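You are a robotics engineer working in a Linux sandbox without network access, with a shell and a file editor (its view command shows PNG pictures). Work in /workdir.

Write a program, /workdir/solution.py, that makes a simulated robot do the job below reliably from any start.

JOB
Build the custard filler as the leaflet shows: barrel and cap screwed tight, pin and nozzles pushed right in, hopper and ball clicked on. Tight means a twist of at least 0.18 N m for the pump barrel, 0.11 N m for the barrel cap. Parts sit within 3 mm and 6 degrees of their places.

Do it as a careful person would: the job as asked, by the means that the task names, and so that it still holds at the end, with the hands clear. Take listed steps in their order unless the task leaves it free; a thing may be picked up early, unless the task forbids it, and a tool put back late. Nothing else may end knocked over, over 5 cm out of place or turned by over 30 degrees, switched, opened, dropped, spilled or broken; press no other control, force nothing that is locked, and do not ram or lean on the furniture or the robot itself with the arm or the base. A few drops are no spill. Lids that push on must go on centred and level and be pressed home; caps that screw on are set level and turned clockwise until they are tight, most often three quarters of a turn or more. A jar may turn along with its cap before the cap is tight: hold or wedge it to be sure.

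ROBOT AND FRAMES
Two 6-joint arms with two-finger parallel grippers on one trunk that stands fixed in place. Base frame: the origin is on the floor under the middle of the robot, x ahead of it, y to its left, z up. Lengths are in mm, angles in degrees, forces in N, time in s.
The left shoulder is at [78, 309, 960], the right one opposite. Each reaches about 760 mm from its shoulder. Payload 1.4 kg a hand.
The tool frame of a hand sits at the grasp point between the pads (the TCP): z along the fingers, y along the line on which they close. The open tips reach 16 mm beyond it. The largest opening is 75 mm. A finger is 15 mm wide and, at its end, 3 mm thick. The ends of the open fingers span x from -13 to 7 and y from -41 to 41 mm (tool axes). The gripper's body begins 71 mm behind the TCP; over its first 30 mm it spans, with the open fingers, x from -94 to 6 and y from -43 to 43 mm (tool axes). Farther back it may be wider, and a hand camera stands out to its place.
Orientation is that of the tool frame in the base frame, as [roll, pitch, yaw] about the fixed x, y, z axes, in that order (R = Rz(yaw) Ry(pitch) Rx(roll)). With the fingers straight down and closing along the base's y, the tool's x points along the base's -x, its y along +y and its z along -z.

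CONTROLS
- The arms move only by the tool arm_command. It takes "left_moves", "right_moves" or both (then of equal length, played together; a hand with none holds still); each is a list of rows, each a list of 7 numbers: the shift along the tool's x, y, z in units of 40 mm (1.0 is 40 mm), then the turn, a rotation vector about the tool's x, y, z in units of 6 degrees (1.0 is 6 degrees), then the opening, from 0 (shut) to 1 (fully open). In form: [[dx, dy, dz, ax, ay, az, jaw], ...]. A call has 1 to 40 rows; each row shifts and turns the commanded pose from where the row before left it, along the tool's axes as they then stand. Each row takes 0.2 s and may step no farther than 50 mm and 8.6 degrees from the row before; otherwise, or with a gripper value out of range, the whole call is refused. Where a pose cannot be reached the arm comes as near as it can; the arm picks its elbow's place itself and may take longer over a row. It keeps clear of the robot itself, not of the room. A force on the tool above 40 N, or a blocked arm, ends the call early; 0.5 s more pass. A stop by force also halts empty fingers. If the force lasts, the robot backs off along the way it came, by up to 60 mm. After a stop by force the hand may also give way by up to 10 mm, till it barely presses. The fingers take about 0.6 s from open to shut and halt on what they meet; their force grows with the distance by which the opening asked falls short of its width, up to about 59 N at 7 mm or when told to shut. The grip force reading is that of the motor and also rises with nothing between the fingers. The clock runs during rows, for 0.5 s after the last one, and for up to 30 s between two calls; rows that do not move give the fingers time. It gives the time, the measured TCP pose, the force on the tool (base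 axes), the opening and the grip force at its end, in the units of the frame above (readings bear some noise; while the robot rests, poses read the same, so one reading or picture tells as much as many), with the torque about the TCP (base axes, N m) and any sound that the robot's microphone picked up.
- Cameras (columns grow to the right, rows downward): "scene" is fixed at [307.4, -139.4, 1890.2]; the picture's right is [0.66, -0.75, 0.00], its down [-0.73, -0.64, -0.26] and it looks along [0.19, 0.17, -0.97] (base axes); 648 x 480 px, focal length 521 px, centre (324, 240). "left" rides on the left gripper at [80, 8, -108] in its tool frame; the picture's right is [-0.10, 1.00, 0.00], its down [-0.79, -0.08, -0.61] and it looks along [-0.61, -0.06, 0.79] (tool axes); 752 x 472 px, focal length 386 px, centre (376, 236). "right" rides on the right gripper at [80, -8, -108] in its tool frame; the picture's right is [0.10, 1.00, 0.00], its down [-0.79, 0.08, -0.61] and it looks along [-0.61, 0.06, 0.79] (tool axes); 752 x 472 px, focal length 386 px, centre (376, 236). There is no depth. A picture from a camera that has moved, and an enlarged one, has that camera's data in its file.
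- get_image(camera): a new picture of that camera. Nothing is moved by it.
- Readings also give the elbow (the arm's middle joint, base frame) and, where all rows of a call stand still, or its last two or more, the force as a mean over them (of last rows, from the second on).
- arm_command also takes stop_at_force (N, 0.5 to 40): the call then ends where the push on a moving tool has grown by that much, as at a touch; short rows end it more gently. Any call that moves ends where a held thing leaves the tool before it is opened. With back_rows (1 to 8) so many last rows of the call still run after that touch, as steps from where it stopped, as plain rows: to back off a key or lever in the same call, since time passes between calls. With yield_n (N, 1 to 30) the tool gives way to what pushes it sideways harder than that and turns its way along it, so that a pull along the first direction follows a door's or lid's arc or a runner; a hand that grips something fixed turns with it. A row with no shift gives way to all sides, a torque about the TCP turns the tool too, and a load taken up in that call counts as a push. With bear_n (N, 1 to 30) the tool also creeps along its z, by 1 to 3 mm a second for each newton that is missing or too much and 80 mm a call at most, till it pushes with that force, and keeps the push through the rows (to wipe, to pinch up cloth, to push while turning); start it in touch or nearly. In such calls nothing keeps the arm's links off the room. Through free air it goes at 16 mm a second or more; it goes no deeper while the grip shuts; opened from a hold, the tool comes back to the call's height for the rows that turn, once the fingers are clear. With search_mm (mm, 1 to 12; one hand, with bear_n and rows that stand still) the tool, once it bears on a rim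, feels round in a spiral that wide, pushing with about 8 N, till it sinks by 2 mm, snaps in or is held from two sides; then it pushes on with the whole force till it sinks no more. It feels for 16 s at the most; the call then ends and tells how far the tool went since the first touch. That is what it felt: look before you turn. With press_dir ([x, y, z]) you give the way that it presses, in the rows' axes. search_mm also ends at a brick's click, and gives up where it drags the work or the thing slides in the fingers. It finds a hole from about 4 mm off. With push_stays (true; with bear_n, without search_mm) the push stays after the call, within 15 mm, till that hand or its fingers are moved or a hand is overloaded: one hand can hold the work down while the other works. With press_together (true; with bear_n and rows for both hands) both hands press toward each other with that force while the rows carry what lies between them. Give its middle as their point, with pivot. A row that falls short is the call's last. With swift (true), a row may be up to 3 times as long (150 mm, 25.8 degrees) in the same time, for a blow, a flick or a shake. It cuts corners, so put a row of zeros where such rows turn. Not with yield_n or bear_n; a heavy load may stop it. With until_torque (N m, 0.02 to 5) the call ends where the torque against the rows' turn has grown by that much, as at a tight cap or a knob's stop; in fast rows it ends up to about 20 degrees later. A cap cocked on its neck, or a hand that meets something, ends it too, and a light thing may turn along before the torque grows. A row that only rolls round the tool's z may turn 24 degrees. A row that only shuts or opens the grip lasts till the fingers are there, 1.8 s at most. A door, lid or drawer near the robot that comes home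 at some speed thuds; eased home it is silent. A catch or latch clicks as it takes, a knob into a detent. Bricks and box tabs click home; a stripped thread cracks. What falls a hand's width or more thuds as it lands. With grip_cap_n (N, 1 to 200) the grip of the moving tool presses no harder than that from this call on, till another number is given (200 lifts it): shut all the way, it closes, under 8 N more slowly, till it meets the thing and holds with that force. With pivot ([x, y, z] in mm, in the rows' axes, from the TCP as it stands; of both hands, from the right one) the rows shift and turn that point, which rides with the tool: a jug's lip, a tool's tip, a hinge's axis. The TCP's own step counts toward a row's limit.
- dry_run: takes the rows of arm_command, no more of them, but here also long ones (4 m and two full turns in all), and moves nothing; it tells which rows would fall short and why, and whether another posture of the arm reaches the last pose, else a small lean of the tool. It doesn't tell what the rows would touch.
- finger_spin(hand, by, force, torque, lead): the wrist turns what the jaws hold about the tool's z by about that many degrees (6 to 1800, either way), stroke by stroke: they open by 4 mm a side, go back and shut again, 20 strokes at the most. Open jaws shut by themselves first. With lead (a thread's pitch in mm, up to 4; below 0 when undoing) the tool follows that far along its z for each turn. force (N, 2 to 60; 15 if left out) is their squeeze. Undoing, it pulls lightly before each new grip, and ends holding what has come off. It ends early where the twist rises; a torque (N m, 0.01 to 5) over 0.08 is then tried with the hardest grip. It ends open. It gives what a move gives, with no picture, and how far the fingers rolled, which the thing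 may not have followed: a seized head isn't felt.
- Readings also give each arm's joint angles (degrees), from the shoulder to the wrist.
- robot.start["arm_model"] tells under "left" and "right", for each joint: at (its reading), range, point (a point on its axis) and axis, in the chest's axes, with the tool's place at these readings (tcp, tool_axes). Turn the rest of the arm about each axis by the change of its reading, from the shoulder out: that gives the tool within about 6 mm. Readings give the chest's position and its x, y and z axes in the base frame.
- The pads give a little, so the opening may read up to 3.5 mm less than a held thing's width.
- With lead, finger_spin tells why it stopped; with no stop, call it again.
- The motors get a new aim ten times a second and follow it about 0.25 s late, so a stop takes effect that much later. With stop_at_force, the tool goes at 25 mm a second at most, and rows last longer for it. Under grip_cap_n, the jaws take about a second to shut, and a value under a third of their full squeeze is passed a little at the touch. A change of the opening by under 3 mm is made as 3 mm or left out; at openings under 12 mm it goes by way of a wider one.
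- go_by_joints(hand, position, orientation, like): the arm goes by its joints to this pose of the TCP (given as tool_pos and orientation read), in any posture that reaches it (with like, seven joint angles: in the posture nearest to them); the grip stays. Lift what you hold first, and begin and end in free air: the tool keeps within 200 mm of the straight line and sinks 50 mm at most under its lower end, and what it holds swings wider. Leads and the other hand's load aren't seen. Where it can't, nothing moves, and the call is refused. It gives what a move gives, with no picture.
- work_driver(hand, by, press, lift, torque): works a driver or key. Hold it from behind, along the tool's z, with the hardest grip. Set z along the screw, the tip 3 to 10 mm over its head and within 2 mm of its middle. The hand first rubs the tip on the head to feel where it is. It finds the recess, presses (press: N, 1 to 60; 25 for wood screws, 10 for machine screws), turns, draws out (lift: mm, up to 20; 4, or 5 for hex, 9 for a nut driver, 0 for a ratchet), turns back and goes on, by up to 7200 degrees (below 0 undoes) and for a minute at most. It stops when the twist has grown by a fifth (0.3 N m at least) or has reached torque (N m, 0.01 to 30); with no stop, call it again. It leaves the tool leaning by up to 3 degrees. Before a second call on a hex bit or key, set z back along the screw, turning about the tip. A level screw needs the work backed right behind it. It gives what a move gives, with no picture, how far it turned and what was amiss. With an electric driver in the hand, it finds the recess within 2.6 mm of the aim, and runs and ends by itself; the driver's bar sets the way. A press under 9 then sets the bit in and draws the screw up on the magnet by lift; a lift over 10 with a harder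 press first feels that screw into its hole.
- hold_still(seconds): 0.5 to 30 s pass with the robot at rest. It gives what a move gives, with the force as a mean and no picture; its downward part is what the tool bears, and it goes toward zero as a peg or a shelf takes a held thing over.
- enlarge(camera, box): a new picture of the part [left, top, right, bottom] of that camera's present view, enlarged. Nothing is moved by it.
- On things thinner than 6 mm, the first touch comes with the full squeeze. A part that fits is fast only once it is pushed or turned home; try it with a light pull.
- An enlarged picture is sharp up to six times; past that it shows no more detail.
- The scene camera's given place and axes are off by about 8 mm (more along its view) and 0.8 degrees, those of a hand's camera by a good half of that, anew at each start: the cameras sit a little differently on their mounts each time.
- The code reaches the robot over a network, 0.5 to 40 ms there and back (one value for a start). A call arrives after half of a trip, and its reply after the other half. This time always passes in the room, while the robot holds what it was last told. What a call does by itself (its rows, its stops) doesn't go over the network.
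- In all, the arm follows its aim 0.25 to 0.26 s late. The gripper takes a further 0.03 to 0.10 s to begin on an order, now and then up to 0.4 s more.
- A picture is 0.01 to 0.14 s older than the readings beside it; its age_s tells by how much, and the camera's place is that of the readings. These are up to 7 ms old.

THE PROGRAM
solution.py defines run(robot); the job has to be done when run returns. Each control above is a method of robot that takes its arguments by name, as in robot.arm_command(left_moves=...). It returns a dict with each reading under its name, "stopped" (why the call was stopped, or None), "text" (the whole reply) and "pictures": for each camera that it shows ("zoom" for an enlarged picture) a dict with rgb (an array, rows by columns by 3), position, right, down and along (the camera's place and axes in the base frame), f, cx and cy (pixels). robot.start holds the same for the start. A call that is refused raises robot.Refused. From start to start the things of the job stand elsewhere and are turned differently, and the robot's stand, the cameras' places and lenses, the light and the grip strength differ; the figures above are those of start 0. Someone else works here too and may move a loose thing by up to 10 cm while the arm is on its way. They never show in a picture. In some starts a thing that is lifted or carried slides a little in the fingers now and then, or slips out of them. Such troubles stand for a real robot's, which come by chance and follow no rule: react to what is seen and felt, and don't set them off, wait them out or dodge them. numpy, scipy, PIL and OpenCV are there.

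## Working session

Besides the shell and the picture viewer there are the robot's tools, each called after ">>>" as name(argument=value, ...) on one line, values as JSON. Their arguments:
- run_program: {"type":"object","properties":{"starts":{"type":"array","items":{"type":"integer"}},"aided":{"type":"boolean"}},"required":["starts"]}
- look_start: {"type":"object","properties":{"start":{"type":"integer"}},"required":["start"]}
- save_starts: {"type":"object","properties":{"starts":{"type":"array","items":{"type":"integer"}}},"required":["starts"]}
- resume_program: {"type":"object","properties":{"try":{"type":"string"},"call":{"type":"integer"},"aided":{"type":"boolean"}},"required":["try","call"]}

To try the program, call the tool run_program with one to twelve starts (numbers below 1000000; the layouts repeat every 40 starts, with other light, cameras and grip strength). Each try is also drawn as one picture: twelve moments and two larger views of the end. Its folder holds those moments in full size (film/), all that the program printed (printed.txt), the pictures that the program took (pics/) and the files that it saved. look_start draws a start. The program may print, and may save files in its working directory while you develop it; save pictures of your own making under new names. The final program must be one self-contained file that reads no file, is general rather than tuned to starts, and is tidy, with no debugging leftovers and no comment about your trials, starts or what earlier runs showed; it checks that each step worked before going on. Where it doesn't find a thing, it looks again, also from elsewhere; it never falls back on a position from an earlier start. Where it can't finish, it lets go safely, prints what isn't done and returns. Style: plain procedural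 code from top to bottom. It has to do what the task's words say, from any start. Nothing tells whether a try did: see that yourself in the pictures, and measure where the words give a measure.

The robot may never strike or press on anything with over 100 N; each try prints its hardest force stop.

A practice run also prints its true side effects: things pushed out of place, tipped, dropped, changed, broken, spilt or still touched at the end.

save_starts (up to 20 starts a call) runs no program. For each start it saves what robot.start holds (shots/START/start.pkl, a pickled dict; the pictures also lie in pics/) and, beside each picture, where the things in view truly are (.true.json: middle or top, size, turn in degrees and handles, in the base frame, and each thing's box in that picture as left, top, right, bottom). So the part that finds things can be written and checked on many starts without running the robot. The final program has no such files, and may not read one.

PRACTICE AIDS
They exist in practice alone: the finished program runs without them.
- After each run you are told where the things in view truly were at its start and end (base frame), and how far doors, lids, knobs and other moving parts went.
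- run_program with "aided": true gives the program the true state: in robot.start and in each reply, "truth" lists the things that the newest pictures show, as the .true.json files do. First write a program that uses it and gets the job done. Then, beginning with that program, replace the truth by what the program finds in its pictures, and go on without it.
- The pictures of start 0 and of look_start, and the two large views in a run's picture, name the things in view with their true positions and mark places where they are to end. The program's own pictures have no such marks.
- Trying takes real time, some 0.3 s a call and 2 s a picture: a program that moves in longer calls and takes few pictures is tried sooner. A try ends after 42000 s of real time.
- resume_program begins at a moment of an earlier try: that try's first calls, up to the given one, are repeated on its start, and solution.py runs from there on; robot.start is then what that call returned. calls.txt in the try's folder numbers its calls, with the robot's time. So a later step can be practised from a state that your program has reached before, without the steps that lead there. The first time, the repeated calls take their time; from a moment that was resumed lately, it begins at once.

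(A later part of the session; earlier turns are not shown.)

```bash
cd /workdir/dev; cat src/c_vision.py
```

```text
# ---------------------------------------------------------------- fitting shapes to pictures
# A picture carries its camera's pose in the base frame, and the shape of the hand that hides some of it.

def project(picture, points):
    local = carried(inverse(picture['pose']), points)
    scale = picture['f'] / np.maximum(local[..., 2:], 1e-3)
    return local[..., :2] * scale + [picture['cx'] - 0.5, picture['cy'] - 0.5]


def in_view(picture, points, blockers):
    pixels, eye = project(picture, points), picture['pose'][:3, 3]
    seen = ((pixels > 3) & (pixels < np.array(picture['rgb'].shape[1::-1]) - 4)).all(1)
    seen[seen] = ~hidden(picture['hand'], points[seen], eye, -1.2)
    seen[seen] = ~hidden(blockers, points[seen], eye, 0.25)
    return seen


def visible_edges(picture, shape, blockers, spacing):
    """Points on the shape's edges that the picture should show, their pixels and the edges' normals there."""
    eye = picture['pose'][:3, 3]
    away = length(carried(shape[0]['frame'], shape[0]['middle']) - eye)
    points, directions = outline(shape, eye, spacing * max(away, 80) / picture['f'])
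    seen = in_view(picture, points, shape + blockers)
    pixels = project(picture, points[seen])
    along = project(picture, points[seen] + 0.1 * directions[seen]) - pixels
    return points[seen], pixels, along[:, ::-1] * [-1, 1] / (length(along)[:, None] + 1e-9)


def gradients(picture):
    if 'gradients' not in picture:
        smooth = cv2.GaussianBlur(np.sqrt(picture['rgb'].astype('f4') + 20) * 24, (0, 0), 0.9)
        picture['gradients'] = [cv2.Sobel(smooth, cv2.CV_32F, k, 1 - k, scale=1 / 8) for k in (1, 0)]
        picture['grain'] = max(1.0, 2.5 * float(np.median(length(picture['gradients'][0][::4, ::4]))))
    return picture['gradients']


def edge_maps(picture, blur):
    """How much each pixel looks like an edge, for eight directions of its normal."""
    if 'maps' not in picture:
        gx, gy = gradients(picture)
        xx, xy, yy = (cv2.GaussianBlur(np.einsum('ijk,ijk->ij', a, b), (0, 0), 0.7)
                      for a, b in ((gx, gx), (gx, gy), (gy, gy)))
        across = [np.sqrt(np.maximum(0, cos * cos * xx + 2 * cos * sin * xy + sin * sin * yy))
                  for angle in np.arange(8) * np.pi / 8 for cos, sin in [np.float32([np.cos(angle), np.sin(angle)])]]
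        picture['maps'] = {0: [np.maximum(0, across[k] - 1.5 * across[k - 4]) / (across[k] + 2 * picture['grain'])
                               for k in range(8)]}
    maps = picture['maps']
    if blur not in maps:
        maps[blur] = np.stack([cv2.GaussianBlur(m, (0, 0), blur) - cv2.blur(m, (int(8 * blur + 9) | 1,) * 2)
                               for m in maps[0]])
    return maps[blur]


def edge_score(picture, pixels, normals, blur):
    """How well edge points lie on the picture's edges; the points run along the last axis but one."""
    maps = edge_maps(picture, blur)
    way = np.rint(np.arctan2(normals[..., 1], normals[..., 0]) * 8 / np.pi).astype(int) % 8
    at = np.rint(pixels.clip(0, np.array(maps.shape[:0:-1]) - 1)).astype(int)
    return maps[way, at[..., 1], at[..., 0]].sum(-1) * blur


def match(picture, pixels, normals, sigma):
    """For each edge point: how far along its normal the picture's edge lies, and how sure that is (0 to 1)."""
    gx, gy = gradients(picture)
    steps = np.arange(-int(3 * sigma + 2.5), int(3 * sigma + 2.5) + 1)
    nx, ny, along, across = normals[:, :1], normals[:, 1:], 0, 0
    for side in (-1.5, 0, 1.5):
        x, y = np.float32(pixels[:, :1] + steps * nx + side * ny), np.float32(pixels[:, 1:] + steps * ny - side * nx)
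        a, b = cv2.remap(gx, x, y, cv2.INTER_CUBIC), cv2.remap(gy, x, y, cv2.INTER_CUBIC)
        across = across + (a * nx[..., None] + b * ny[..., None]) / 3
        along = along + (a * ny[..., None] - b * nx[..., None]) / 3
    before, here, after = (length(across)[:, k:len(steps) - 2 + k] for k in range(3))
    peak = (here > before) & (here >= after)
    offset = steps[1:-1] + np.where(peak, 0.5 * (before - after) / np.minimum(before - 2 * here + after, -1e-6), 0)
    strength = np.maximum(0, here - 1.5 * length(along)[:, 1:-1]) ** 2 / (here ** 2 + (1.5 * picture['grain']) ** 2)
    weight = peak * strength * np.sqrt(here / (here.max(1)[:, None] + 1e-6)) * np.exp(-0.5 * (offset / sigma) ** 2)
    total = weight.sum(1)
    return (weight * offset).sum(1) / (total + 1e-9), total / (total + 0.15)


def fit(pictures, shape, guess, frame, spread, blockers=()):
    """Moves a shape from a guessed pose until its edges lie on those of the pictures.

    spread tells how far off the guess may be: shifts along the axes of frame, then turns about them.
    Gives the pose and the share of its edges that were found.
    """
    spread = np.array(spread, float)

    def moved(x):
        return frame @ twist(x * spread) @ inverse(frame)

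    def linearise(x, spacing):
        views, now = [], moved(x)
        nudges = [moved(x + 0.01 * unit) @ inverse(now) for unit in np.eye(6)]
        for picture in pictures:
            points, pixels, normals = visible_edges(picture, placed(shape, now @ guess), list(blockers), spacing)
            if len(points):
                slopes = np.stack([project(picture, carried(nudge, points)) - pixels for nudge in nudges], 2) / 0.01
                views.append((picture, pixels, normals, slopes))
        return views

    rng, x = np.random.default_rng(0), np.zeros(6)
    views = linearise(x, 5)
    total = sum(len(view[1]) for view in views)
    if total < 10:
        return guess, 0.0
    metric = sum(np.einsum('iak,ial->kl', view[3], view[3]) for view in views) / total
    size = np.sqrt(np.trace(metric))
    views = [(picture, *(array[keep] for array in arrays)) for picture, *arrays in views
             for keep in [rng.random(len(arrays[0])) < 300 / total]]

    def best(trials, blur, count):
        score = sum(edge_score(picture, pixels + (trials @ slopes.reshape(-1, 6).T).reshape(len(trials), -1, 2),
                               normals, blur) for picture, pixels, normals, slopes in views)
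        return trials[np.argsort(0.0015 * (trials ** 2).sum(1) - score / min(total, 300))[:count]]

    trials = rng.normal(size=(int(np.clip(120 * size, 500, 4000)), 6)) * 1.3 * (spread > 0)
    for blur in [b for b in (6, 3, 3, 1.5, 1.5, 1.5) if b <= max(1.5, size / 2.5)]:
        trials = best(trials, blur, 25)
        scatter = np.linalg.cholesky(np.linalg.inv(metric * 6 / blur ** 2 + 3 * np.eye(6)))
        trials = np.vstack([trials, np.repeat(trials, 20, 0) + rng.normal(size=(500, 6)) @ scatter.T * (spread > 0)])
    x, quality = best(trials, 1.5, 1)[0], 0.0
    for sigma in (2.5, 1.5, 1.0, 1.0):
        stiffness, pull, weights = np.eye(6), -x, []
        for picture, pixels, normals, slopes in linearise(x, 5):
            offset, weight = match(picture, pixels, normals, sigma)
            rows = np.einsum('ia,iak->ik', normals, slopes)
            stiffness = stiffness + 0.4 * rows.T @ (rows * weight[:, None])
            pull = pull + 0.4 * rows.T @ (weight * offset)
            weights.extend(weight)
        x, quality = x + np.linalg.solve(stiffness, pull), sum(weights) / (len(weights) + 5)
    return twist(untwist(moved(x) @ guess)), quality


def peaks(places, scores, apart, count):
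    """The indices of the best places that lie some way apart."""
    found, scores = [], scores.copy()
    while len(found) < count and scores.max() > 0:
        found.append(scores.argmax())
        scores[length(places - places[found[-1]]) < apart] = 0
    return found


def colours(picture, points):
    """The logarithms of red / green, blue / green and brightness where the picture shows the points."""
    if 'colours' not in picture:
        red, green, blue = np.log(cv2.GaussianBlur(picture['rgb'].astype('f4'), (0, 0), 1.2) + 12).transpose(2, 0, 1)
        picture['colours'] = np.dstack([red - green, blue - green, green])
    at = np.rint(project(picture, points).clip(0, np.array(picture['rgb'].shape[1::-1]) - 1)).astype(int)
    return picture['colours'][at[..., 1], at[..., 0]]
```

```bash
cd /workdir/dev; cat src/d_arm.py
```

```text
# ---------------------------------------------------------------- the robot and the room

SIDE = {'left': 1, 'right': -1}
LOWEST, HIGHEST = np.array([[-148, -88, 20, -88, 2, -118], [173, 118, 175, 88, 178, 118]])
FOREARM, CROOK = np.hypot(245, 60), np.degrees(np.arctan2(60, 245))
STIFFNESS = np.radians([80, 80, 80, 10, 10, 10])  # N m for each degree that a joint is short of its aim
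FRICTION_LAG = np.array([0.27, 0.8, 0.8, 0.6, 0.4, 0.45])
BACKLASH = np.array([0.17, 0, 0, 0, 0.12, 0])
HOME = np.array([-20, -8, 100, 80, 90, 0.0])
STAND = [box(-70, 170, -400, 400, 845, 895), lathe([(0, 895), (30, 895), (30, 1900), (0, 1900)], shift([-20, 0, 0]))]

KNUCKLE = [(7.9, 0, -13), (7.9, 6.4, -13), (-29.5, 0, -12), (-29.5, 3, -13)]
HEEL = [(8.7, 0, -56), (8.7, 24, -56), (-39, 0, -27), (-39, 24, -56)]
FINGER = [KNUCKLE + [(7.2, 0, 15.5), (7.2, 2.2, 14.2), (-4.7, 0, 16.5), (-4, 2.2, 15.5)],
          KNUCKLE + HEEL + [(8.7, 18, -42.6)], HEEL + [(-94, 0, -43), (-94, 0, -56), (-94, 24, -56)]]
FINGERS = {side: [hull(np.array(piece) * [1, side, 1]) for piece in FINGER] for side in (1, -1)}
PALM = box(-95, 9, -62, 62, -101, -55)
FINGER_POINTS = np.unique(np.vstack([outline(FINGERS[1][:1], Z, 8)[0], outline(FINGERS[1][1:], Z, 22)[0],
                                     *FINGER]).round(), axis=0)
HAND_BALLS = np.array([(x, y, -83, 14) for x in range(-82, 0, 19) for y in (-31, -10, 10, 31)]
                      + [(-44, 0, -120, 44), (-44, 0, -166, 44), (85, 0, -114, 26), (55, 0, -128, 16), (25, 0, -138, 16)])
FINGER_EDGES = [[(7.22, 2.11, 14.13), (7.88, 6.34, -12.82), (8.67, 17.89, -42.58)],
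                [(-4.7, -0.11, 16.44), (-16.85, -0.15, 2.89), (-28.4, 0.45, -11.04), (-38.96, 0.57, -26.72)],
                [(7.22, 2.11, 14.13), (6.76, 0, 15.3), (-4.7, -0.11, 16.44)]]

# What the program knows. world: the poses of the body and the board, of the loose parts, and (in the body's frame)
# of the fitted ones. arms: each arm's aim, readings and calibration, and what it holds.
robot = None
world = {}
arms = {}


def links(hand, joints):
    """The frames that the six joints carry, and last the tool's; the joints' axes are in joint_axes."""
    joints = np.asarray(joints, float) - [0, 0, 90, 0, 90, 0]
    origins = [(60, 300 * SIDE[hand], 960), (20, 0, 0), (0, 0, 264), (245, 0, 60), (74, 0, 0), (0, 0, 0)]
    frames = [np.eye(4)]
    for k, (origin, axis) in enumerate(zip(origins, joint_axes(hand))):
        frames.append(frames[-1] @ shift(origin) @ turn(axis, joints[..., k]))
    return frames[1:] + [frames[-1] @ shift([166.3, 0, -44]) @ turn(Y, 90)]


def joint_axes(hand):
    return [-SIDE[hand] * Z, Y, Y, Y, SIDE[hand] * Z, -SIDE[hand] * X]


def joints_for(hand, tool):
    """The joint angles for a pose of the tool; out of reach, the elbow comes out straight."""
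    side = SIDE[hand]
    x, y, z, position = np.moveaxis(tool[..., :3, :], -1, 0)
    wrist = position - 166.3 * z - 44 * x - [60, 300 * side, 960]
    heading = np.arctan2(wrist[..., 1], wrist[..., 0])
    ahead = np.stack([np.cos(heading), np.sin(heading), 0 * heading], -1)
    pitch = np.arctan2((z * ahead).sum(-1), z[..., 2]) % (2 * np.pi)
    yaw = np.arcsin(np.cross(ahead, z)[..., 2].clip(-1, 1))
    out, up = length(wrist[..., :2]) - 20 - 74 * np.sin(pitch), wrist[..., 2] - 74 * np.cos(pitch)
    elbow = np.arccos(((out ** 2 + up ** 2 - 264 ** 2 - FOREARM ** 2) / (2 * 264 * FOREARM)).clip(-1, 1))
    shoulder = np.arctan2(out, up) - np.arctan2(FOREARM * np.sin(elbow), 264 + FOREARM * np.cos(elbow))
    top = np.sin(pitch)[..., None] * Z - np.cos(pitch)[..., None] * ahead
    roll = np.arctan2((top * y).sum(-1), -(top * x).sum(-1))
    angles = [-side * heading, shoulder, elbow, pitch - shoulder - elbow, side * yaw, -side * roll]
    return np.degrees(np.stack(angles, -1)) + [0, 0, CROOK, -CROOK, 90, 0]


def room_in_joints(joints):
    """How far the joints are from their limits."""
    return np.minimum(joints - LOWEST, HIGHEST - joints).min(-1)


def tool_of(hand):
    return links(hand, arms[hand]['joints'] + arms[hand]['offsets'])[-1]


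def hand_shape(gap):
    return [PALM] + [solid for side in (1, -1) for solid in placed(FINGERS[side], shift([0, side * gap / 2, 0]))]


def things(without=()):
    """The shape of the body and of all parts that stand about or are fitted."""
    poses = {**world['loose'], **{name: world['body'] @ seat for name, seat in world['fitted'].items()}}
    shape = [] if 'body' in without else placed(BODY, world['body'])
    return shape + [solid for name, at in poses.items() if name not in without
                    for solid in placed(kind(name)['shape'], at)]


def clearance(hand, joints, gap, shape, load=np.zeros((0, 3)), tips=True):
    """For each posture: how far the arm, and a load (points in the tool's frame), keep from a shape and the room."""
    frames = links(hand, joints)
    fingers = FINGER_POINTS[tips | (FINGER_POINTS[:, 2] < 0)] + [0, gap / 2, 0]
    local = np.vstack([HAND_BALLS[:, :3], fingers, fingers * [1, -1, 1], load])
    radii = np.r_[[42] * 5, HAND_BALLS[:, 3], np.zeros(len(local) - len(HAND_BALLS))]
    forearm = np.linspace(frames[2][:, :3, 3], frames[3][:, :3, 3], 5, axis=1)
    points = np.hstack([forearm, local @ frames[6][:, :3, :3].transpose(0, 2, 1) + frames[6][:, None, :3, 3]])
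    other_arm = box(-100, 320, *np.sort(-SIDE[hand] * np.array([200, 480])), 895, 1350)
    on_board = carried(inverse(world['board']), points)
    leaflet = np.maximum(180 + 0.3 * on_board[..., 2] - on_board[..., 1], on_board[..., 2] - 300)
    gaps = np.minimum.reduce([distance(shape + world['unseen'] + STAND + [other_arm], points, 80),
                              on_board[..., 2], leaflet])
    return (gaps - radii).min(1)


# ---------------------------------------------------------------- moving
# The joints are springs with friction. Each move therefore aims a little past its goal, by the lag that the joint
# last showed in that direction, and a push is made by aiming as far past the contact as the force takes.

def note(reply):
    """Takes in the readings of a reply."""
    for hand, arm in arms.items():
        rotation = Rotation.from_euler('xyz', reply[hand + '_orientation'], degrees=True).as_matrix()
        angles = np.delete(reply[hand + '_joint angles'], 2)
        # The pose reading is finer than the angle readings, except where the elbow is almost straight.
        errors = untwist(inverse(links(hand, angles + np.eye(7, 6))[-1]) @ pose(rotation, reply[hand + '_tool_pos']))
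        errors *= [0.4, 0.4, 0.4, 1, 1, 1]
        slopes = errors[6] - errors[:6]
        arm['read'] = angles + np.linalg.solve(slopes @ slopes.T + np.eye(6), slopes @ errors[6])
        arm['joints'] = np.clip(arm.get('joints', arm['read']), arm['read'] - BACKLASH, arm['read'] + BACKLASH)
        arm['gap'] = reply[hand + '_finger_gap']
        arm['force'] = np.array(reply.get(hand + '_mean force') or reply[hand + '_force'])
        arm['torque'] = np.array(reply[hand + '_ft_torque'])
    return reply


def set_aim(hand, joints):
    """Goes to a posture close by with the absolute command, after which the arm's aim is known exactly."""
    tool = links(hand, joints)[-1]
    angles = Rotation.from_matrix(tool[:3, :3]).as_euler('xyz', degrees=True)
    note(robot.go_by_joints(hand=hand, position=tool[:3, 3].tolist(), orientation=angles.tolist()))
    arms[hand].update(aim=np.array(joints), aim_known=True, rested=False)


def play(hand, aims, **options):
    """Runs through the aims (joint angles), a row for each. Gives the last reply."""
    arm, path = arms[hand], [arms[hand]['aim']]
    arm['rested'] = False
    for aim in np.clip(aims, LOWEST - 5 * np.eye(6)[2], HIGHEST):
        step = untwist(inverse(links(hand, path[-1])[-1]) @ links(hand, aim)[-1])
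        path.extend(np.linspace(path[-1], aim, int(max(length(step[:3]) / 44, length(step[3:]) / 7.8)) + 2)[1:])
    tools = links(hand, path)[-1]
    rows = np.c_[untwist(inverse(tools[:-1]) @ tools[1:]) / [40, 40, 40, 6, 6, 6], [arm['jaw'] / 75] * (len(path) - 1)]
    for first in range(0, len(rows), 40):
        reply = note(robot.arm_command(**{hand + '_moves': rows[first:first + 40].tolist()}, **options))
        if reply['stopped']:
            arm.update(aim=arm['read'], aim_known=False)
            return reply
    arm['aim'] = path[-1]
    return reply


def open_jaw(hand, opening):
    arms[hand].update(jaw=min(opening, 75), held=None)
    play(hand, [arms[hand]['aim']])


def shut_jaw(hand, force):
    arms[hand]['jaw'] = 0
    play(hand, [arms[hand]['aim']] * 3, grip_cap_n=force)


def resting(hand):
    """The aim that leaves each joint where it is, in the middle of what its friction holds."""
    return arms[hand]['read'] + (arms[hand]['lag'][0] - arms[hand]['lag'][1]) / 2


def follow(hand, path, **options):
    """Moves along true postures, leading each joint by its lag."""
    arm = arms[hand]
    path = np.vstack([arm['joints'], path - arm['offsets']])
    steps, moving = np.diff(path, axis=0), np.abs(path - path[0]).max(0) > 0.12
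    ways = np.where(np.abs(steps) > 0.01, np.sign(steps), np.sign(path[-1] - path[0]))
    aims = path[1:] + ways * (np.where(ways > 0, *arm['lag']) + BACKLASH)
    reply = play(hand, np.where(moving, [*aims, aims[-1]], resting(hand)), **options)
    return reply, ways[-1] * (np.abs(path[-1] - path[0]) > 0.6)


def glide(hand, goal, speed=60, learn=False, **options):
    """Moves the tool in a straight line. In free air it can learn the joints' lag on the way."""
    arm, start = arms[hand], tool_of(hand)
    step = untwist(inverse(start) @ goal)
    count = int(max(length(step[:3]), 4 * length(step[3:])) / (0.2 * speed)) + 1
    tools = np.array([start @ twist(step * k / count) for k in range(1, count + 1)])
    reply, ways = follow(hand, joints_for(hand, tools), **options)
    log('    glide', (joints_for(hand, goal) - joints_for(hand, start)).round(1), 'err', (joints_for(hand, goal) - arm['joints'] - arm['offsets']).round(2), 'aim-read', (arm['aim'] - arm['read']).round(2), 'L' * learn)  #dev
    if learn and not reply['stopped']:
        lag = np.clip((arm['aim'] - arm['read']) * ways, -1, 2.5)
        arm['lag'] += 0.5 * np.array([ways > 0, ways < 0]) * (lag - arm['lag'])
    return reply


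def settle(hand, goal, way=-Z):
    """Comes to rest at a pose after a short run-up in every joint, ready to go on along way."""
    joints = joints_for(hand, goal)
    run_up = joints - joints_for(hand, shift(-12 * way) @ goal)
    run_up = np.where(run_up < -0.02, -1, 1) * np.maximum(np.abs(run_up), [0.45, 0.8, 0.8, 0.8, 0.8, 0.8])
    follow(hand, np.linspace(arms[hand]['joints'] + arms[hand]['offsets'], joints - run_up, 3)[1:])
    glide(hand, goal, 35, learn=True)


def levers(hand, point):
    """How far a point of the hand moves for a degree of each joint, and about which axes it turns."""
    frames = links(hand, arms[hand]['joints'] + arms[hand]['offsets'])
    axes = np.array([frame[:3, :3] @ axis for frame, axis in zip(frames, joint_axes(hand))])
    return np.radians(np.cross(axes, point - np.array(frames[:6])[:, :3, 3])), axes


def trim(hand, point, target):
    """Sets the wrist so that the shoulder alone will bring a point of the tool down onto a target.

    Joints at rest stay stuck, which makes this finer than a move of the whole arm.
    """
    arm, extra = arms[hand], np.zeros(6)
    for count in range(7):
        here = carried(tool_of(hand), point)
        moves, needed = levers(hand, here)[0], np.zeros(6)
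        needed[[1, 3, 4]] = np.linalg.solve(moves[[1, 3, 4]].T, target - here)
        misses = length(moves[:, :2]) * np.abs(needed) * [0, 0, 0, 1, 1, 0]
        log('    trim', (needed * length(moves[:, :2]))[3:5].round(2), (here - target)[2].round(1))  #dev
        if misses.max() < 0.5 + 0.1 * count:
            return
        if count == 0:
            ways = np.where(needed < 0, -1, 1)
            lags = np.where(ways > 0, *arm['lag']) + BACKLASH
        extra += 0.5 * needed * (count > 0) * (misses > 0.45)
        goal = arm['joints'] + needed + extra
        aims = [goal - ways * (lags + 0.8)] * 2 + [goal + ways * lags] * 2
        play(hand, np.where(misses > 0.45, aims, resting(hand)))


def push(hand, tool, point, forces, **options):
    """Aims at a pose of the tool, and past it by what it takes to push at a point with each force in turn."""
    arm, joints = arms[hand], joints_for(hand, tool)
    ways = np.clip(20 * (joints_for(hand, shift(forces[0] / length(forces[0])) @ tool) - joints), -1, 1)
    bends = np.asarray(forces) @ np.degrees(levers(hand, point)[0]).T / 1000 / STIFFNESS
    return play(hand, joints - arm['offsets'] + ways * np.where(ways > 0, *arm['lag']) + bends, **options)


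def backward(tool):
    """The level direction from the fingers toward the camera's side."""
    direction = (tool[:3, 0] - tool[:3, 2]) * [1, 1, 0]
    return direction / length(direction)


def load_of(hand):
    arm = arms[hand]
    return carried(arm['grip'], kind(arm['held'])['skin']) if arm['held'] else np.zeros((0, 3))


def route(hand, goal):
    """Postures that lead to a goal posture clear of everything, going up and over where need be."""
    arm, shape, load = arms[hand], things(), load_of(hand)
    nodes = [arm['joints'] + arm['offsets'], goal]
    ends = links(hand, nodes)[-1]
    end_room = clearance(hand, nodes, arm['gap'], shape, load)
    cruise = world['board'][2, 3] + 125 + length(load).max(initial=20).clip(None, 70)  # over the tallest loose part
    lifted = [[0], [1]]
    for tool, group in zip(ends, lifted):
        inward = ([60, 300 * SIDE[hand], 0] - tool[:3, 3]) * [1, 1, 0]
        for up in (0, 40, 90, 150, 220, 290):
            for aside in (0 * Z, 0.12 * inward, 0.3 * inward, -0.3 * inward, 60 * backward(tool)):
                joints = joints_for(hand, shift(up * Z + aside) @ tool)
                if up + length(aside) and room_in_joints(joints) > 2:
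                    group.append(len(nodes))
                    nodes.append(joints)
    tools, checked = links(hand, nodes)[-1], {}

    def span(a, b):
        return length(tools[a, :3, 3] - tools[b, :3, 3]) + 2 * np.abs(nodes[a] - nodes[b]).max()

    def free(a, b, widening):
        """Whether the way is high enough, and clear by a margin that widens with the distance from both ends."""
        if (a, b) not in checked:
            joints = np.linspace(nodes[a], nodes[b], int(span(a, b) / 18) + 2)
            points = links(hand, joints)[-1][:, :3, 3]
            offsets = points[:, None] - ends[:, :3, 3]
            floor = np.minimum(cruise, (ends[:, 2, 3] - 15 + 0.6 * length(offsets[..., :2])).min(1))
            gaps = clearance(hand, joints, arm['gap'], shape, load) if all(points[:, 2] >= floor) else -np.inf
            checked[a, b] = gaps, length(offsets)
        gaps, from_ends = checked[a, b]
        return np.all(gaps >= np.minimum(26, (end_room - 2 + widening * from_ends).min(1)))

    ways = sorted((span(0, a) + span(a, b) + span(b, 1), a, b) for a in lifted[0] for b in lifted[1])
    for widening, (_, a, b) in itertools.product((0.15, 0.06, 0), ways):
        if all(free(i, j, widening) for i, j in ((0, a), (b, 1), (a, b)) if i != j):
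            return [nodes[k] for k in dict.fromkeys([0, a, b, 1])]
    raise Trouble('there is no free way for the %s arm' % hand)


def travel(hand, goal):
    """Goes to a pose of the tool, or to a posture, by a free way. The other arm goes home first."""
    for other, arm in arms.items():
        if other != hand and not arm['home']:
            travel(other, HOME)
    arm = arms[hand]
    if not arm['aim_known']:
        set_aim(hand, arm['read'])
    stops, path = route(hand, goal if goal is HOME else joints_for(hand, goal)), []
    for a, b in zip(stops, stops[1:]):
        step = untwist(inverse(links(hand, a)[-1]) @ links(hand, b)[-1])
        count = int(max(length(step[:3]) / 30, length(step[3:]) / 5.5, np.abs(b - a).max() / 7)) + 2
        share = np.arange(1, count + 1) / count
        path.extend(a + np.outer(share - np.sin(2 * np.pi * share) / 10, b - a))
    arm['home'] = False
    reply, _ = follow(hand, np.array(path))
    if reply['stopped']:
        raise Trouble('the %s arm %s' % (hand, reply['stopped']))
    arm['home'] = goal is HOME
```

```bash
cd /workdir/dev; cat src/e_looking.py src/f_planning.py
```

```text
# ---------------------------------------------------------------- looking

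BODY_MIDDLE = np.array([0, -20, 60.0])
BODY_INSIDE = filling(BODY, -99, 0, 100)
BOARD = box(-455, 475, -185, 140, -100, 0)
LOOSE_PARTS = box(-500, 520, -200, 150, 0, 115)


def camera_pose(picture):
    return pose(np.array([picture['right'], picture['down'], picture['along']]).T, picture['position'])


def snap(camera, points=None):
    """A picture from a camera, or an enlarged one that takes in the given points."""
    if camera in arms and not arms[camera].get('rested'):
        note(robot.hold_still(seconds=0.5))
        arms[camera]['rested'] = True
    if points is None:
        picture = robot.get_image(camera=camera)['pictures'][camera]
    else:
        whole = {**world['cameras'][camera], 'pose': eye_of(camera)}
        size = np.array([whole['cx'], whole['cy']])
        pixels = project(whole, points)
        half = size * np.clip((np.ptp(pixels, axis=0) / 2 / size).max(), 0.3, 0.95)
        middle = np.clip((pixels.min(0) + pixels.max(0)) / 2, half, 2 * size - half)
        window = [int(round(edge)) for edge in (*(middle - half), *(middle + half))]
        picture = robot.enlarge(camera=camera, box=window)['pictures']['zoom']
    picture = dict(picture, pose=eye_of(camera), hand=[])
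    if camera in arms:
        picture['hand'] = placed(hand_shape(arms[camera]['gap']), tool_of(camera))
    return picture


def eye_of(camera):
    return tool_of(camera) @ arms[camera]['mount'] if camera in arms else camera_pose(world['cameras'][camera])


def corners(middle, radius):
    return middle + radius * np.vstack([np.eye(3), -np.eye(3)])


def viewpoint(hand, target, away, tilt, swing=0, roll=0):
    """A free pose from which the hand's camera sees a point past the fingers, from that far away or farther."""
    outward = target[:2] - [60, 300 * SIDE[hand]]
    facing = pointing(np.degrees(np.arctan2(outward[1], outward[0])) + swing, tilt) @ turn(Z, roll)
    for more in (0, 40, 80, -40, 130, -80, 190, 260, -120):
        tool = shift(target) @ facing @ shift(-arms[hand]['mount'][:3, 3] - (away + more) * np.array([-0.45, 0, 0.89]))
        joints = joints_for(hand, tool)
        if room_in_joints(joints) > 8 and clearance(hand, [joints], 75, things())[0] > 35:
            return tool
    return None


def find_body():
    """Seeks the body all over the scene camera's picture, by its edges."""
    picture = snap('scene')
    places = np.array([[x, y, 750.0] for x in range(150, 800, 9) for y in range(-650, 650, 9)])
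    places = places[in_view(picture, places, [])]
    tiles, candidates = np.unique(places[:, :2] // 330, axis=0, return_inverse=True)[1], []
    for tile in (places[tiles == k] for k in range(tiles.max() + 1)):
        for yaw in range(0, 360, 8):
            at = shift(tile.mean(0)) @ turn(Z, yaw)
            points, _, normals = visible_edges(picture, placed(BODY[:6], at), [], 9)
            if len(points) > 40:
                pixels = project(picture, tile[:, None] + (points - at[:3, 3]))
                scores = edge_score(picture, pixels, normals, 2) / len(points)
                candidates.append((scores.max(), shift(tile[scores.argmax()]) @ turn(Z, yaw)))
    fits = [fit([picture], BODY, at, at, [6, 6, 12, 0.5, 0.5, 3])
            for _, at in sorted(candidates, key=lambda candidate: -candidate[0])[:10]]
    at = max(fits, key=lambda result: result[1])[0]
    close = snap('scene', corners(carried(at, BODY_MIDDLE), 170))
    at, quality = fit([close], BODY, at, at, [4, 4, 12, 0.6, 0.6, 1.5])
    return shift(at[:3, 3]) @ turn(Z, np.degrees(np.arctan2(at[1, 0], at[0, 0]))), quality


def calibrate_camera(hand, pictures):
    """Finds where the camera sits on the hand, from the open fingers in its pictures."""
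    arm = arms[hand]
    lines = [(np.array(edge[k:k + 2]) + [0, arm['gap'] / 2, 0]) * [1, side, 1]
             for side in (1, -1) for edge in FINGER_EDGES for k in range(len(edge) - 1)]
    shape = [dict(frame=np.eye(4), lines=lines, middle=np.zeros(3), radius=0, opaque=False)]
    pictures = [dict(picture, pose=arm['mount'], hand=[]) for picture in pictures]
    error, quality = fit(pictures, shape, np.eye(4), arm['mount'], [4, 4, 4, 0.4, 0.4, 0.4])
    if quality > 0.35:
        arm['mount'] = inverse(error) @ arm['mount']


def calibrate_joints(views, first_guess):
    """Finds the offsets of the joint readings and the body's pose that explain the hand cameras' views of it."""
    def misfit(numbers):
        body, errors = first_guess @ shift(numbers[12:15]) @ turn(Z, numbers[15]), []
        for hand, joints, seen in views:
            eye = links(hand, joints + numbers[:12].reshape(2, 6)[list(SIDE).index(hand)])[-1] @ arms[hand]['mount']
            errors.extend(untwist(inverse(body @ shift(BODY_MIDDLE)) @ eye @ seen @ shift(BODY_MIDDLE)) * [1, 1, 1, 5, 5, 5])
        return np.r_[errors, numbers / ([1.5] * 12 + [15, 15, 15, 1.5])]

    numbers = least_squares(misfit, np.zeros(16), loss='soft_l1', f_scale=2).x
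    arms['left']['offsets'], arms['right']['offsets'] = numbers[:6], numbers[6:12]
    world['body'] = world['board'] = first_guess @ shift(numbers[12:15]) @ turn(Z, numbers[15])


def nearer_hand(point):
    return min(SIDE, key=lambda hand: length(point[:2] - [60, 300 * SIDE[hand]]))


def calibrate(hand, views, first_guess):
    """Looks at the body and the board from several sides, to correct the hand's camera and joint readings."""
    pictures, known = [], 0
    for x, *view in ((0, 400, 15), (0, 270, 45, 0, -20), (0, 290, 35, 30), (0, 290, 35, -30, 15), (-220, 380, 10),
                     (-370, 340, 20, 15), (-340, 340, 20, -20), (220, 380, 10), (370, 340, 20, -15), (340, 340, 20, 20)):
        target = carried(world['body'], BODY_MIDDLE if x == 0 else [x, 10, 20])
        tool = viewpoint(hand, target, *view) if x == 0 or nearer_hand(target) == hand else None
        if tool is None:
            continue
        travel(hand, tool)
        settle(hand, tool)
        pictures.append(dict(snap(hand), joints=arms[hand]['joints']))
        if in_view(pictures[-1], carried(world['body'], BODY_INSIDE), []).mean() < 0.4:
            continue
        seen, middle = world['body'], world['body'] @ shift(BODY_MIDDLE)
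        for spread in ([6, 6, 6, 1, 1, 1] if known else [16, 16, 16, 2.5, 2.5, 2.5], [3, 3, 3, 0.7, 0.7, 0.7]):
            seen, quality = fit(pictures[-1:], BODY, seen, middle, spread)
        if quality > 0.45:
            known += 1
            views.append((hand, arms[hand]['joints'], inverse(pictures[-1]['pose']) @ seen))
            calibrate_joints(views, first_guess)
    if known < 2:
        raise Trouble('the %s camera does not find the body' % hand)
    calibrate_camera(hand, pictures)
    calibrate_joints(views, first_guess)
    return pictures


def likeness(picture, part):
    """A copy of the picture whose colours tell how much each pixel has the colour of a part."""
    wood = carried(world['board'], np.mgrid[-440:450:12, -170:120:12, 0:1].reshape(3, -1).T)
    wood = wood[in_view(picture, wood, things() + STAND)]
    if len(wood) < 10:
        return None
    colour = np.median(colours(picture, wood), 0) + part['colour']
    tolerance = 0.3 * np.abs(part['colour']) + [0.07, 0.05, 0.45]
    return dict(picture, colours=np.exp(-0.5 * (((picture['colours'] - colour) / tolerance) ** 2).sum(2)))


def search(pictures, name, around=None, step=12):
    """Seeks a part by its colour and then its edges: on the board, or anywhere within 130 mm of a point.

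    step is the angle between the turns that are tried. Gives the pose and how well it fits, or None and 0.
    """
    part, others = kind(name), things([name]) + STAND
    round_part = part['axis'] is Z
    facings = pose(world['board'][:3, :3], np.zeros(3)) @ turn(Z, np.arange(0, 360, 360 if round_part else step))
    middle = part['middle'] * (Z if round_part else 1)
    places = np.mgrid[-560:580:4, -290:200:4, 1:2].reshape(3, -1).T - Z
    inland = -distance([BOARD], places - 50 * Z)
    places = carried(world['board'], places + np.outer(part['rest'] + middle[2] - 12 * (inland < 0), Z))
    places = places[inland > 15 if around is None else length(places - around) < 130]
    places = places[distance(others, places) > 8]
    views = [(picture, like) for picture in pictures for like in [likeness(picture, part)] if like]

    def contrast(like, facing, at):
        return sum(sign * colours(like, at[..., None, :] + carried(facing, part[key] - middle)).mean(-1)
                   for sign, key in ((1, 'inside'), (-1, 'around')))

    scores, counts = np.zeros((len(facings), len(places))), np.full(len(places), 0.3)
    for picture, like in views:
        seen = in_view(picture, places, others)
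        counts += seen
        seen &= colours(dict(like, colours=cv2.dilate(like['colours'], np.ones((25, 25)))), places) > 0.4
        scores[:, seen] += [contrast(like, facing, places[seen]) for facing in facings]
    best = None, 0
    for k in peaks(places, scores.max(0) / counts, 20, 6):
        for facing in facings[list({scores[:, k].argmax(), scores[:, k].argmax() - len(facings) // 2})]:
            at, worths = shift(places[k]) @ facing @ shift(-middle), []
            shares = [in_view(picture, carried(at, part['skin']), others).mean() for picture, _ in views]
            order = np.argsort([length(picture['pose'][:3, 3] - places[k]) for picture, _ in views])
            for picture, like in [views[i] for i in order if shares[i] > max(0.6, max(shares) - 0.15)][:3]:
                wide = 3 if worths else 4 + 0.15 * length(part['skin'] - middle).max()
                spread = [wide, wide, 1.5, 0, 0, 0 if round_part else wide / 2]
                at, quality = fit([picture], part['shape'], at, at @ shift(middle), spread, others)
                worths.append(quality + 0.5 * contrast(like, pose(at[:3, :3], np.zeros(3)), carried(at, middle)))
            if distance(others, carried(at, part['skin'])).min() > -1:
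                best = max(best, (at, (sum(worths) + 0.1) / (len(worths) + 0.25)), key=lambda result: result[1])
    return best


def survey(names, pictures=()):
    """Seeks parts all over the board, from more and more places, and gives those that it has not found."""
    pictures, missing = list(pictures), list(names)
    for name in names:
        world['loose'].pop(name, None)
    world['unseen'] = placed([LOOSE_PARTS], world['board'])
    for spots, view in (((), ()), ((-380, -170, 170, 380), (380, 12, 0)), ((400, 200, 0, -200, -400), (300, 25, 25)),
                        ((-400, -200, 0, 200, 400), (300, 25, -25))):
        for x in spots:
            target = carried(world['board'], [x, -10, 10])
            tool = viewpoint(nearer_hand(target), target, *view)
            if tool is not None:
                travel(nearer_hand(target), tool)
                pictures.append(snap(nearer_hand(target)))
        for name in list(missing) if pictures else ():
            at, worth = search(pictures, name, step=12 if spots else 90)
            if worth > 0.55:
                world['loose'][name] = at
                missing.remove(name)
        if not missing:
            break
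    world['unseen'] = []
    return missing


def get_ready():
    """Finds the body, calibrates both arms on it, and finds the parts."""
    world.update(cameras=robot.start['pictures'], loose={}, fitted={}, unseen=[])
    for hand in SIDE:
        arms[hand] = dict(offsets=np.zeros(6), lag=np.array([FRICTION_LAG] * 2), jaw=75, held=None, home=True)
    note(robot.start)
    for hand, arm in arms.items():
        arm['mount'] = inverse(tool_of(hand)) @ camera_pose(world['cameras'][hand])
    for swing in (0, -50, 45):
        for hand in SIDE:
            set_aim(hand, HOME + [swing, 0, 0, 0, 0, 0])
        at, quality = find_body()
        if quality > 0.42:
            break
    else:
        raise Trouble('the filler body is not to be seen')
    for hand in SIDE if swing else ():
        set_aim(hand, HOME)
    world.update(body=at, board=at, unseen=placed([LOOSE_PARTS], at))
    views = []
    pictures = {hand: calibrate(hand, views, at) for hand in SIDE}
    for hand, arm in arms.items():
        for picture in pictures[hand]:
            tool = links(hand, picture['joints'] + arm['offsets'])[-1]
            picture.update(pose=tool @ arm['mount'], hand=placed(hand_shape(75), tool))
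    pairs = ('ring', 'cone', 'nozzle')
    survey([name + number for name in KIT for number in ((' 1', ' 2') if name in pairs else ('',))],
           pictures['left'] + pictures['right'])


# ---------------------------------------------------------------- choosing grasps

FINGERTIP = np.array([1, 0, 15.0])

# The leaflet's order, and each part's seat in the body's frame.
SEATS = {'ring 1': (INLET, 0, 61.5), 'ring 2': (PUMP, 0, 61.5), 'cone 1': (INLET, 0, 70), 'cone 2': (PUMP, 0, 70),
         'barrel': (PUMP, 0, 69.5), 'spring': (PUMP, 0, 82), 'piston': (PUMP, 0, 112), 'cap': (PUMP, 0, 135),
         'collar': (PUMP, 0, 153), 'handle': (0, 0, 193.5), 'pin': (0, -15.7, 194), 'ball': (118.3, 0, 202),
         'tray': (60, -92, 11.6), 'nozzle 1': (35, -56, 43.6), 'nozzle 2': (85, -56, 43.6),
         'hopper': (INLET, 0, 69.5), 'lid': (INLET, 0, 170.4)}

# pinches: where the lowest corner of the fingers may take the part. headings: which way they may point in its frame.
# width: across the pinch. squeeze: the grip's force. entry: how far from its seat the part comes to the mouth.
# drop: how far from its seat it is let go. mate: the part that it goes into or onto.
# tight: the twist that it is screwed to. pressed: whether it has to be pressed home.
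HANDLING = {
    'ring': dict(pinches=[(x, 0, 3) for x in (-21, 21)], width=6, squeeze=12, entry=20.5, drop=17),
    'cone': dict(pinches=[(0, 0, 14)], width=12, squeeze=20, entry=12, drop=1),
    'barrel': dict(pinches=[(0, 0, 50)], width=44, squeeze=20, entry=12.5, drop=6, tight=0.18),
    'spring': dict(pinches=[(0, 0, 17)], width=32, squeeze=10, entry=63, drop=49, mate='barrel'),
    'piston': dict(pinches=[(0, 0, 52)], width=12, squeeze=25, entry=33, drop=2, mate='barrel'),
    'cap': dict(pinches=[(0, 0, 3)], width=55.5, squeeze=25, entry=36, drop=6, mate='piston', tight=0.11),
    'collar': dict(pinches=[(0, 0, 3)], width=26, squeeze=25, entry=32, drop=3, mate='piston'),
    'handle': dict(pinches=[(118.3, 0, 9.5)], headings=(70, 90, 110, 250, 270, 290), width=8, squeeze=60, entry=20,
                   drop=0),
    'pin': dict(pinches=[(0, 0.5, -4.5)], width=17.5, squeeze=60, entry=42, drop=11, pressed=True),
    'ball': dict(pinches=[(0, 0, 4)], width=32, squeeze=60, entry=15, drop=0, mate='handle', pressed=True),
    'tray': dict(pinches=[(x, 0, 5) for x in (-48.3, 48.3)], headings=(90, 270), width=2.2, squeeze=30, entry=5, drop=1),
    'nozzle': dict(pinches=[(0, -9, -7)], width=19.8, squeeze=60, entry=23, drop=0, pressed=True),
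    'hopper': dict(pinches=[(x, 0, 86) for x in (-50.7, 50.7)], width=3.2, squeeze=40, entry=12.5, drop=0, pressed=True),
    'lid': dict(pinches=[(0, 0, 15)], width=23, squeeze=30, entry=8, drop=1, mate='hopper'),
}
TILTS = np.arange(-2, 56, 4)


def grasp_at(pinch, heading, tilt, upright):
    """The tool's pose for a pinch. The more the fingers are tilted, the deeper they take an upright part."""
    tool = pointing(heading, tilt) @ shift(-FINGERTIP - upright * np.clip((tilt - 10) / 5, 0, 6) * X)
    return shift(pinch - Z * carried(tool, FINGER[0])[:, 2].min()) @ tool


for key, part in KIT.items():
    part.update({'headings': (90,), 'mate': None, 'tight': 0, 'pressed': False, **HANDLING[key]})
    part.update(way=Y if part['axis'] is Y else -Z)
    ways = list(itertools.product(part['pinches'], part['headings'], TILTS))
    part['grasps'] = np.array([grasp_at(*way, part['axis'] is not Y) for way in ways])
    part['slant'] = np.array([abs(tilt - 20) / 150 for _, _, tilt in ways])
    if part['axis'] is Y:
        part.update(turns=turn(Y, np.arange(-60, 61, 5)), roll=np.abs(np.arange(-60, 61, 5)) / 150)
    else:
        part.update(turns=turn(Z, np.arange(0, 360, 6 if part['axis'] is Z else 180 if key == 'tray' else 360)), roll=0)


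def ease(hand, tools, gap, shape):
    """How well the arm can pass through each row of tool poses: above 0 if it can, and about 1 if with ease."""
    joints = joints_for(hand, tools)
    room = np.minimum((room_in_joints(joints) - 2) / 18, (joints[..., 2] - 22) / 45).min(-1)  # a bent elbow is steadier
    free, possible = np.full(room.shape, -1.0), room > 0
    if possible.any():
        gaps = clearance(hand, joints[possible].reshape(-1, 6), gap, shape, tips=False)
        free[possible] = (gaps.reshape(possible.sum(), -1).min(1) - 2) / 12
    return np.minimum(room, free).clip(None, 1) + 0.03 * (room + free).clip(None, 5) * (np.minimum(room, free) > 0)


def reach(name, at, seated=False):
    """For each hand and grasp: the ease of holding a part at a pose, and that pose with the part turned for it."""
    part = kind(name)
    steps = np.outer([part['drop'], part['entry'] + 10], -at[:3, :3] @ part['way']) if seated else np.outer([0, 35], Z)
    poses, shape = at @ part['turns'], things([name])
    tools = shift(steps) @ (poses @ part['grasps'][:, None])[:, :, None]
    eases = np.array([ease(hand, tools, min(75, part['width'] + (8 if seated else 18)), shape) for hand in SIDE])
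    eases = np.where(eases > 0, eases * (1 - part['roll'] * (1 if seated else 2)), -1)
    return eases.max(-1), poses[eases.argmax(-1)]


def best_grasp(name, source, target):
    """Of two reaches: the least ease, the hand, the tool's pose in the part's frame, and the part's two poses."""
    least = np.minimum(source[0], target[0])
    worth = np.where(least > 0, least + 0.2 * (source[0] + target[0]) - kind(name)['slant'], -9)
    k = np.unravel_index(worth.argmax(), worth.shape)
    log('  grasp', name, list(SIDE)[k[0]], 'tilt', TILTS[k[1] % len(TILTS)], source[0][k].round(2), target[0][k].round(2)) if least[k] > 0 and VERBOSE else 0  #dev
    return least[k], list(SIDE)[k[0]], kind(name)['grasps'][k[1]], source[1][k], target[1][k]


def plan(name, goal):
    """Chooses how to take a part to its seat or, where no one grasp does that well, to a free place on the way.

    Gives the hand, the grasp, the part's poses at both ends, and whether that end is the seat.
    """
    part, source, target = kind(name), reach(name, world['loose'][name]), reach(name, goal, True)
    least, *direct = best_grasp(name, source, target)
    best = 3 * least, *direct, True
    for x, y in itertools.product(range(-300, 401, 70), (-130, -50, 30)) if least < 0.25 else ():
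        for yaw in (0,) if part['axis'] is Z else (-30, 0, 30):
            place = world['board'] @ shift([x, y, -part['low']]) @ turn(Z, yaw)
            if distance(things([name]), carried(place, part['skin'])).min() > 30:
                between = reach(name, place)
                first, *choice = best_grasp(name, source, between)
                second = best_grasp(name, between, target)[0]
                worth = min(first, second) + 0.2 * second - length(place[:3, 3] - world['loose'][name][:3, 3]) / 2000
                best = max(best, (worth if min(first, second) > 0 else -1, *choice, False), key=lambda result: result[0])
    if best[0] <= 0:
        raise Trouble('the %s is out of reach' % name)
    return best[1:]


def plan_strokes(name):
    """Chooses the hand and the grasp that can turn a fitted part farthest. Gives the tool's poses in the part's frame."""
    part, shape, best = kind(name), things([name]), (0, None, [])
    holds = part['turns'][::-1] @ part['grasps'][:, None]
    for hand in SIDE:
        tools = (world['body'] @ shift(SEATS[name]) @ holds)[:, :, None]
        for row, eases in zip(holds, ease(hand, tools, part['width'] + 10, shape)):
            first = eases.argmin()
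            for good, run in itertools.groupby(np.roll(np.arange(len(row)), -first), lambda k: eases[k] > 0.3):
                run = list(run)
                best = max(best, (good * eases[run].clip(0, 0.7).sum(), hand, row[run]), key=lambda result: result[0])
    if len(best[2]) < 4:
        raise Trouble('there is no room to turn the %s' % name)
    return best[1:]


VERBOSE = True; log = print  #dev
```

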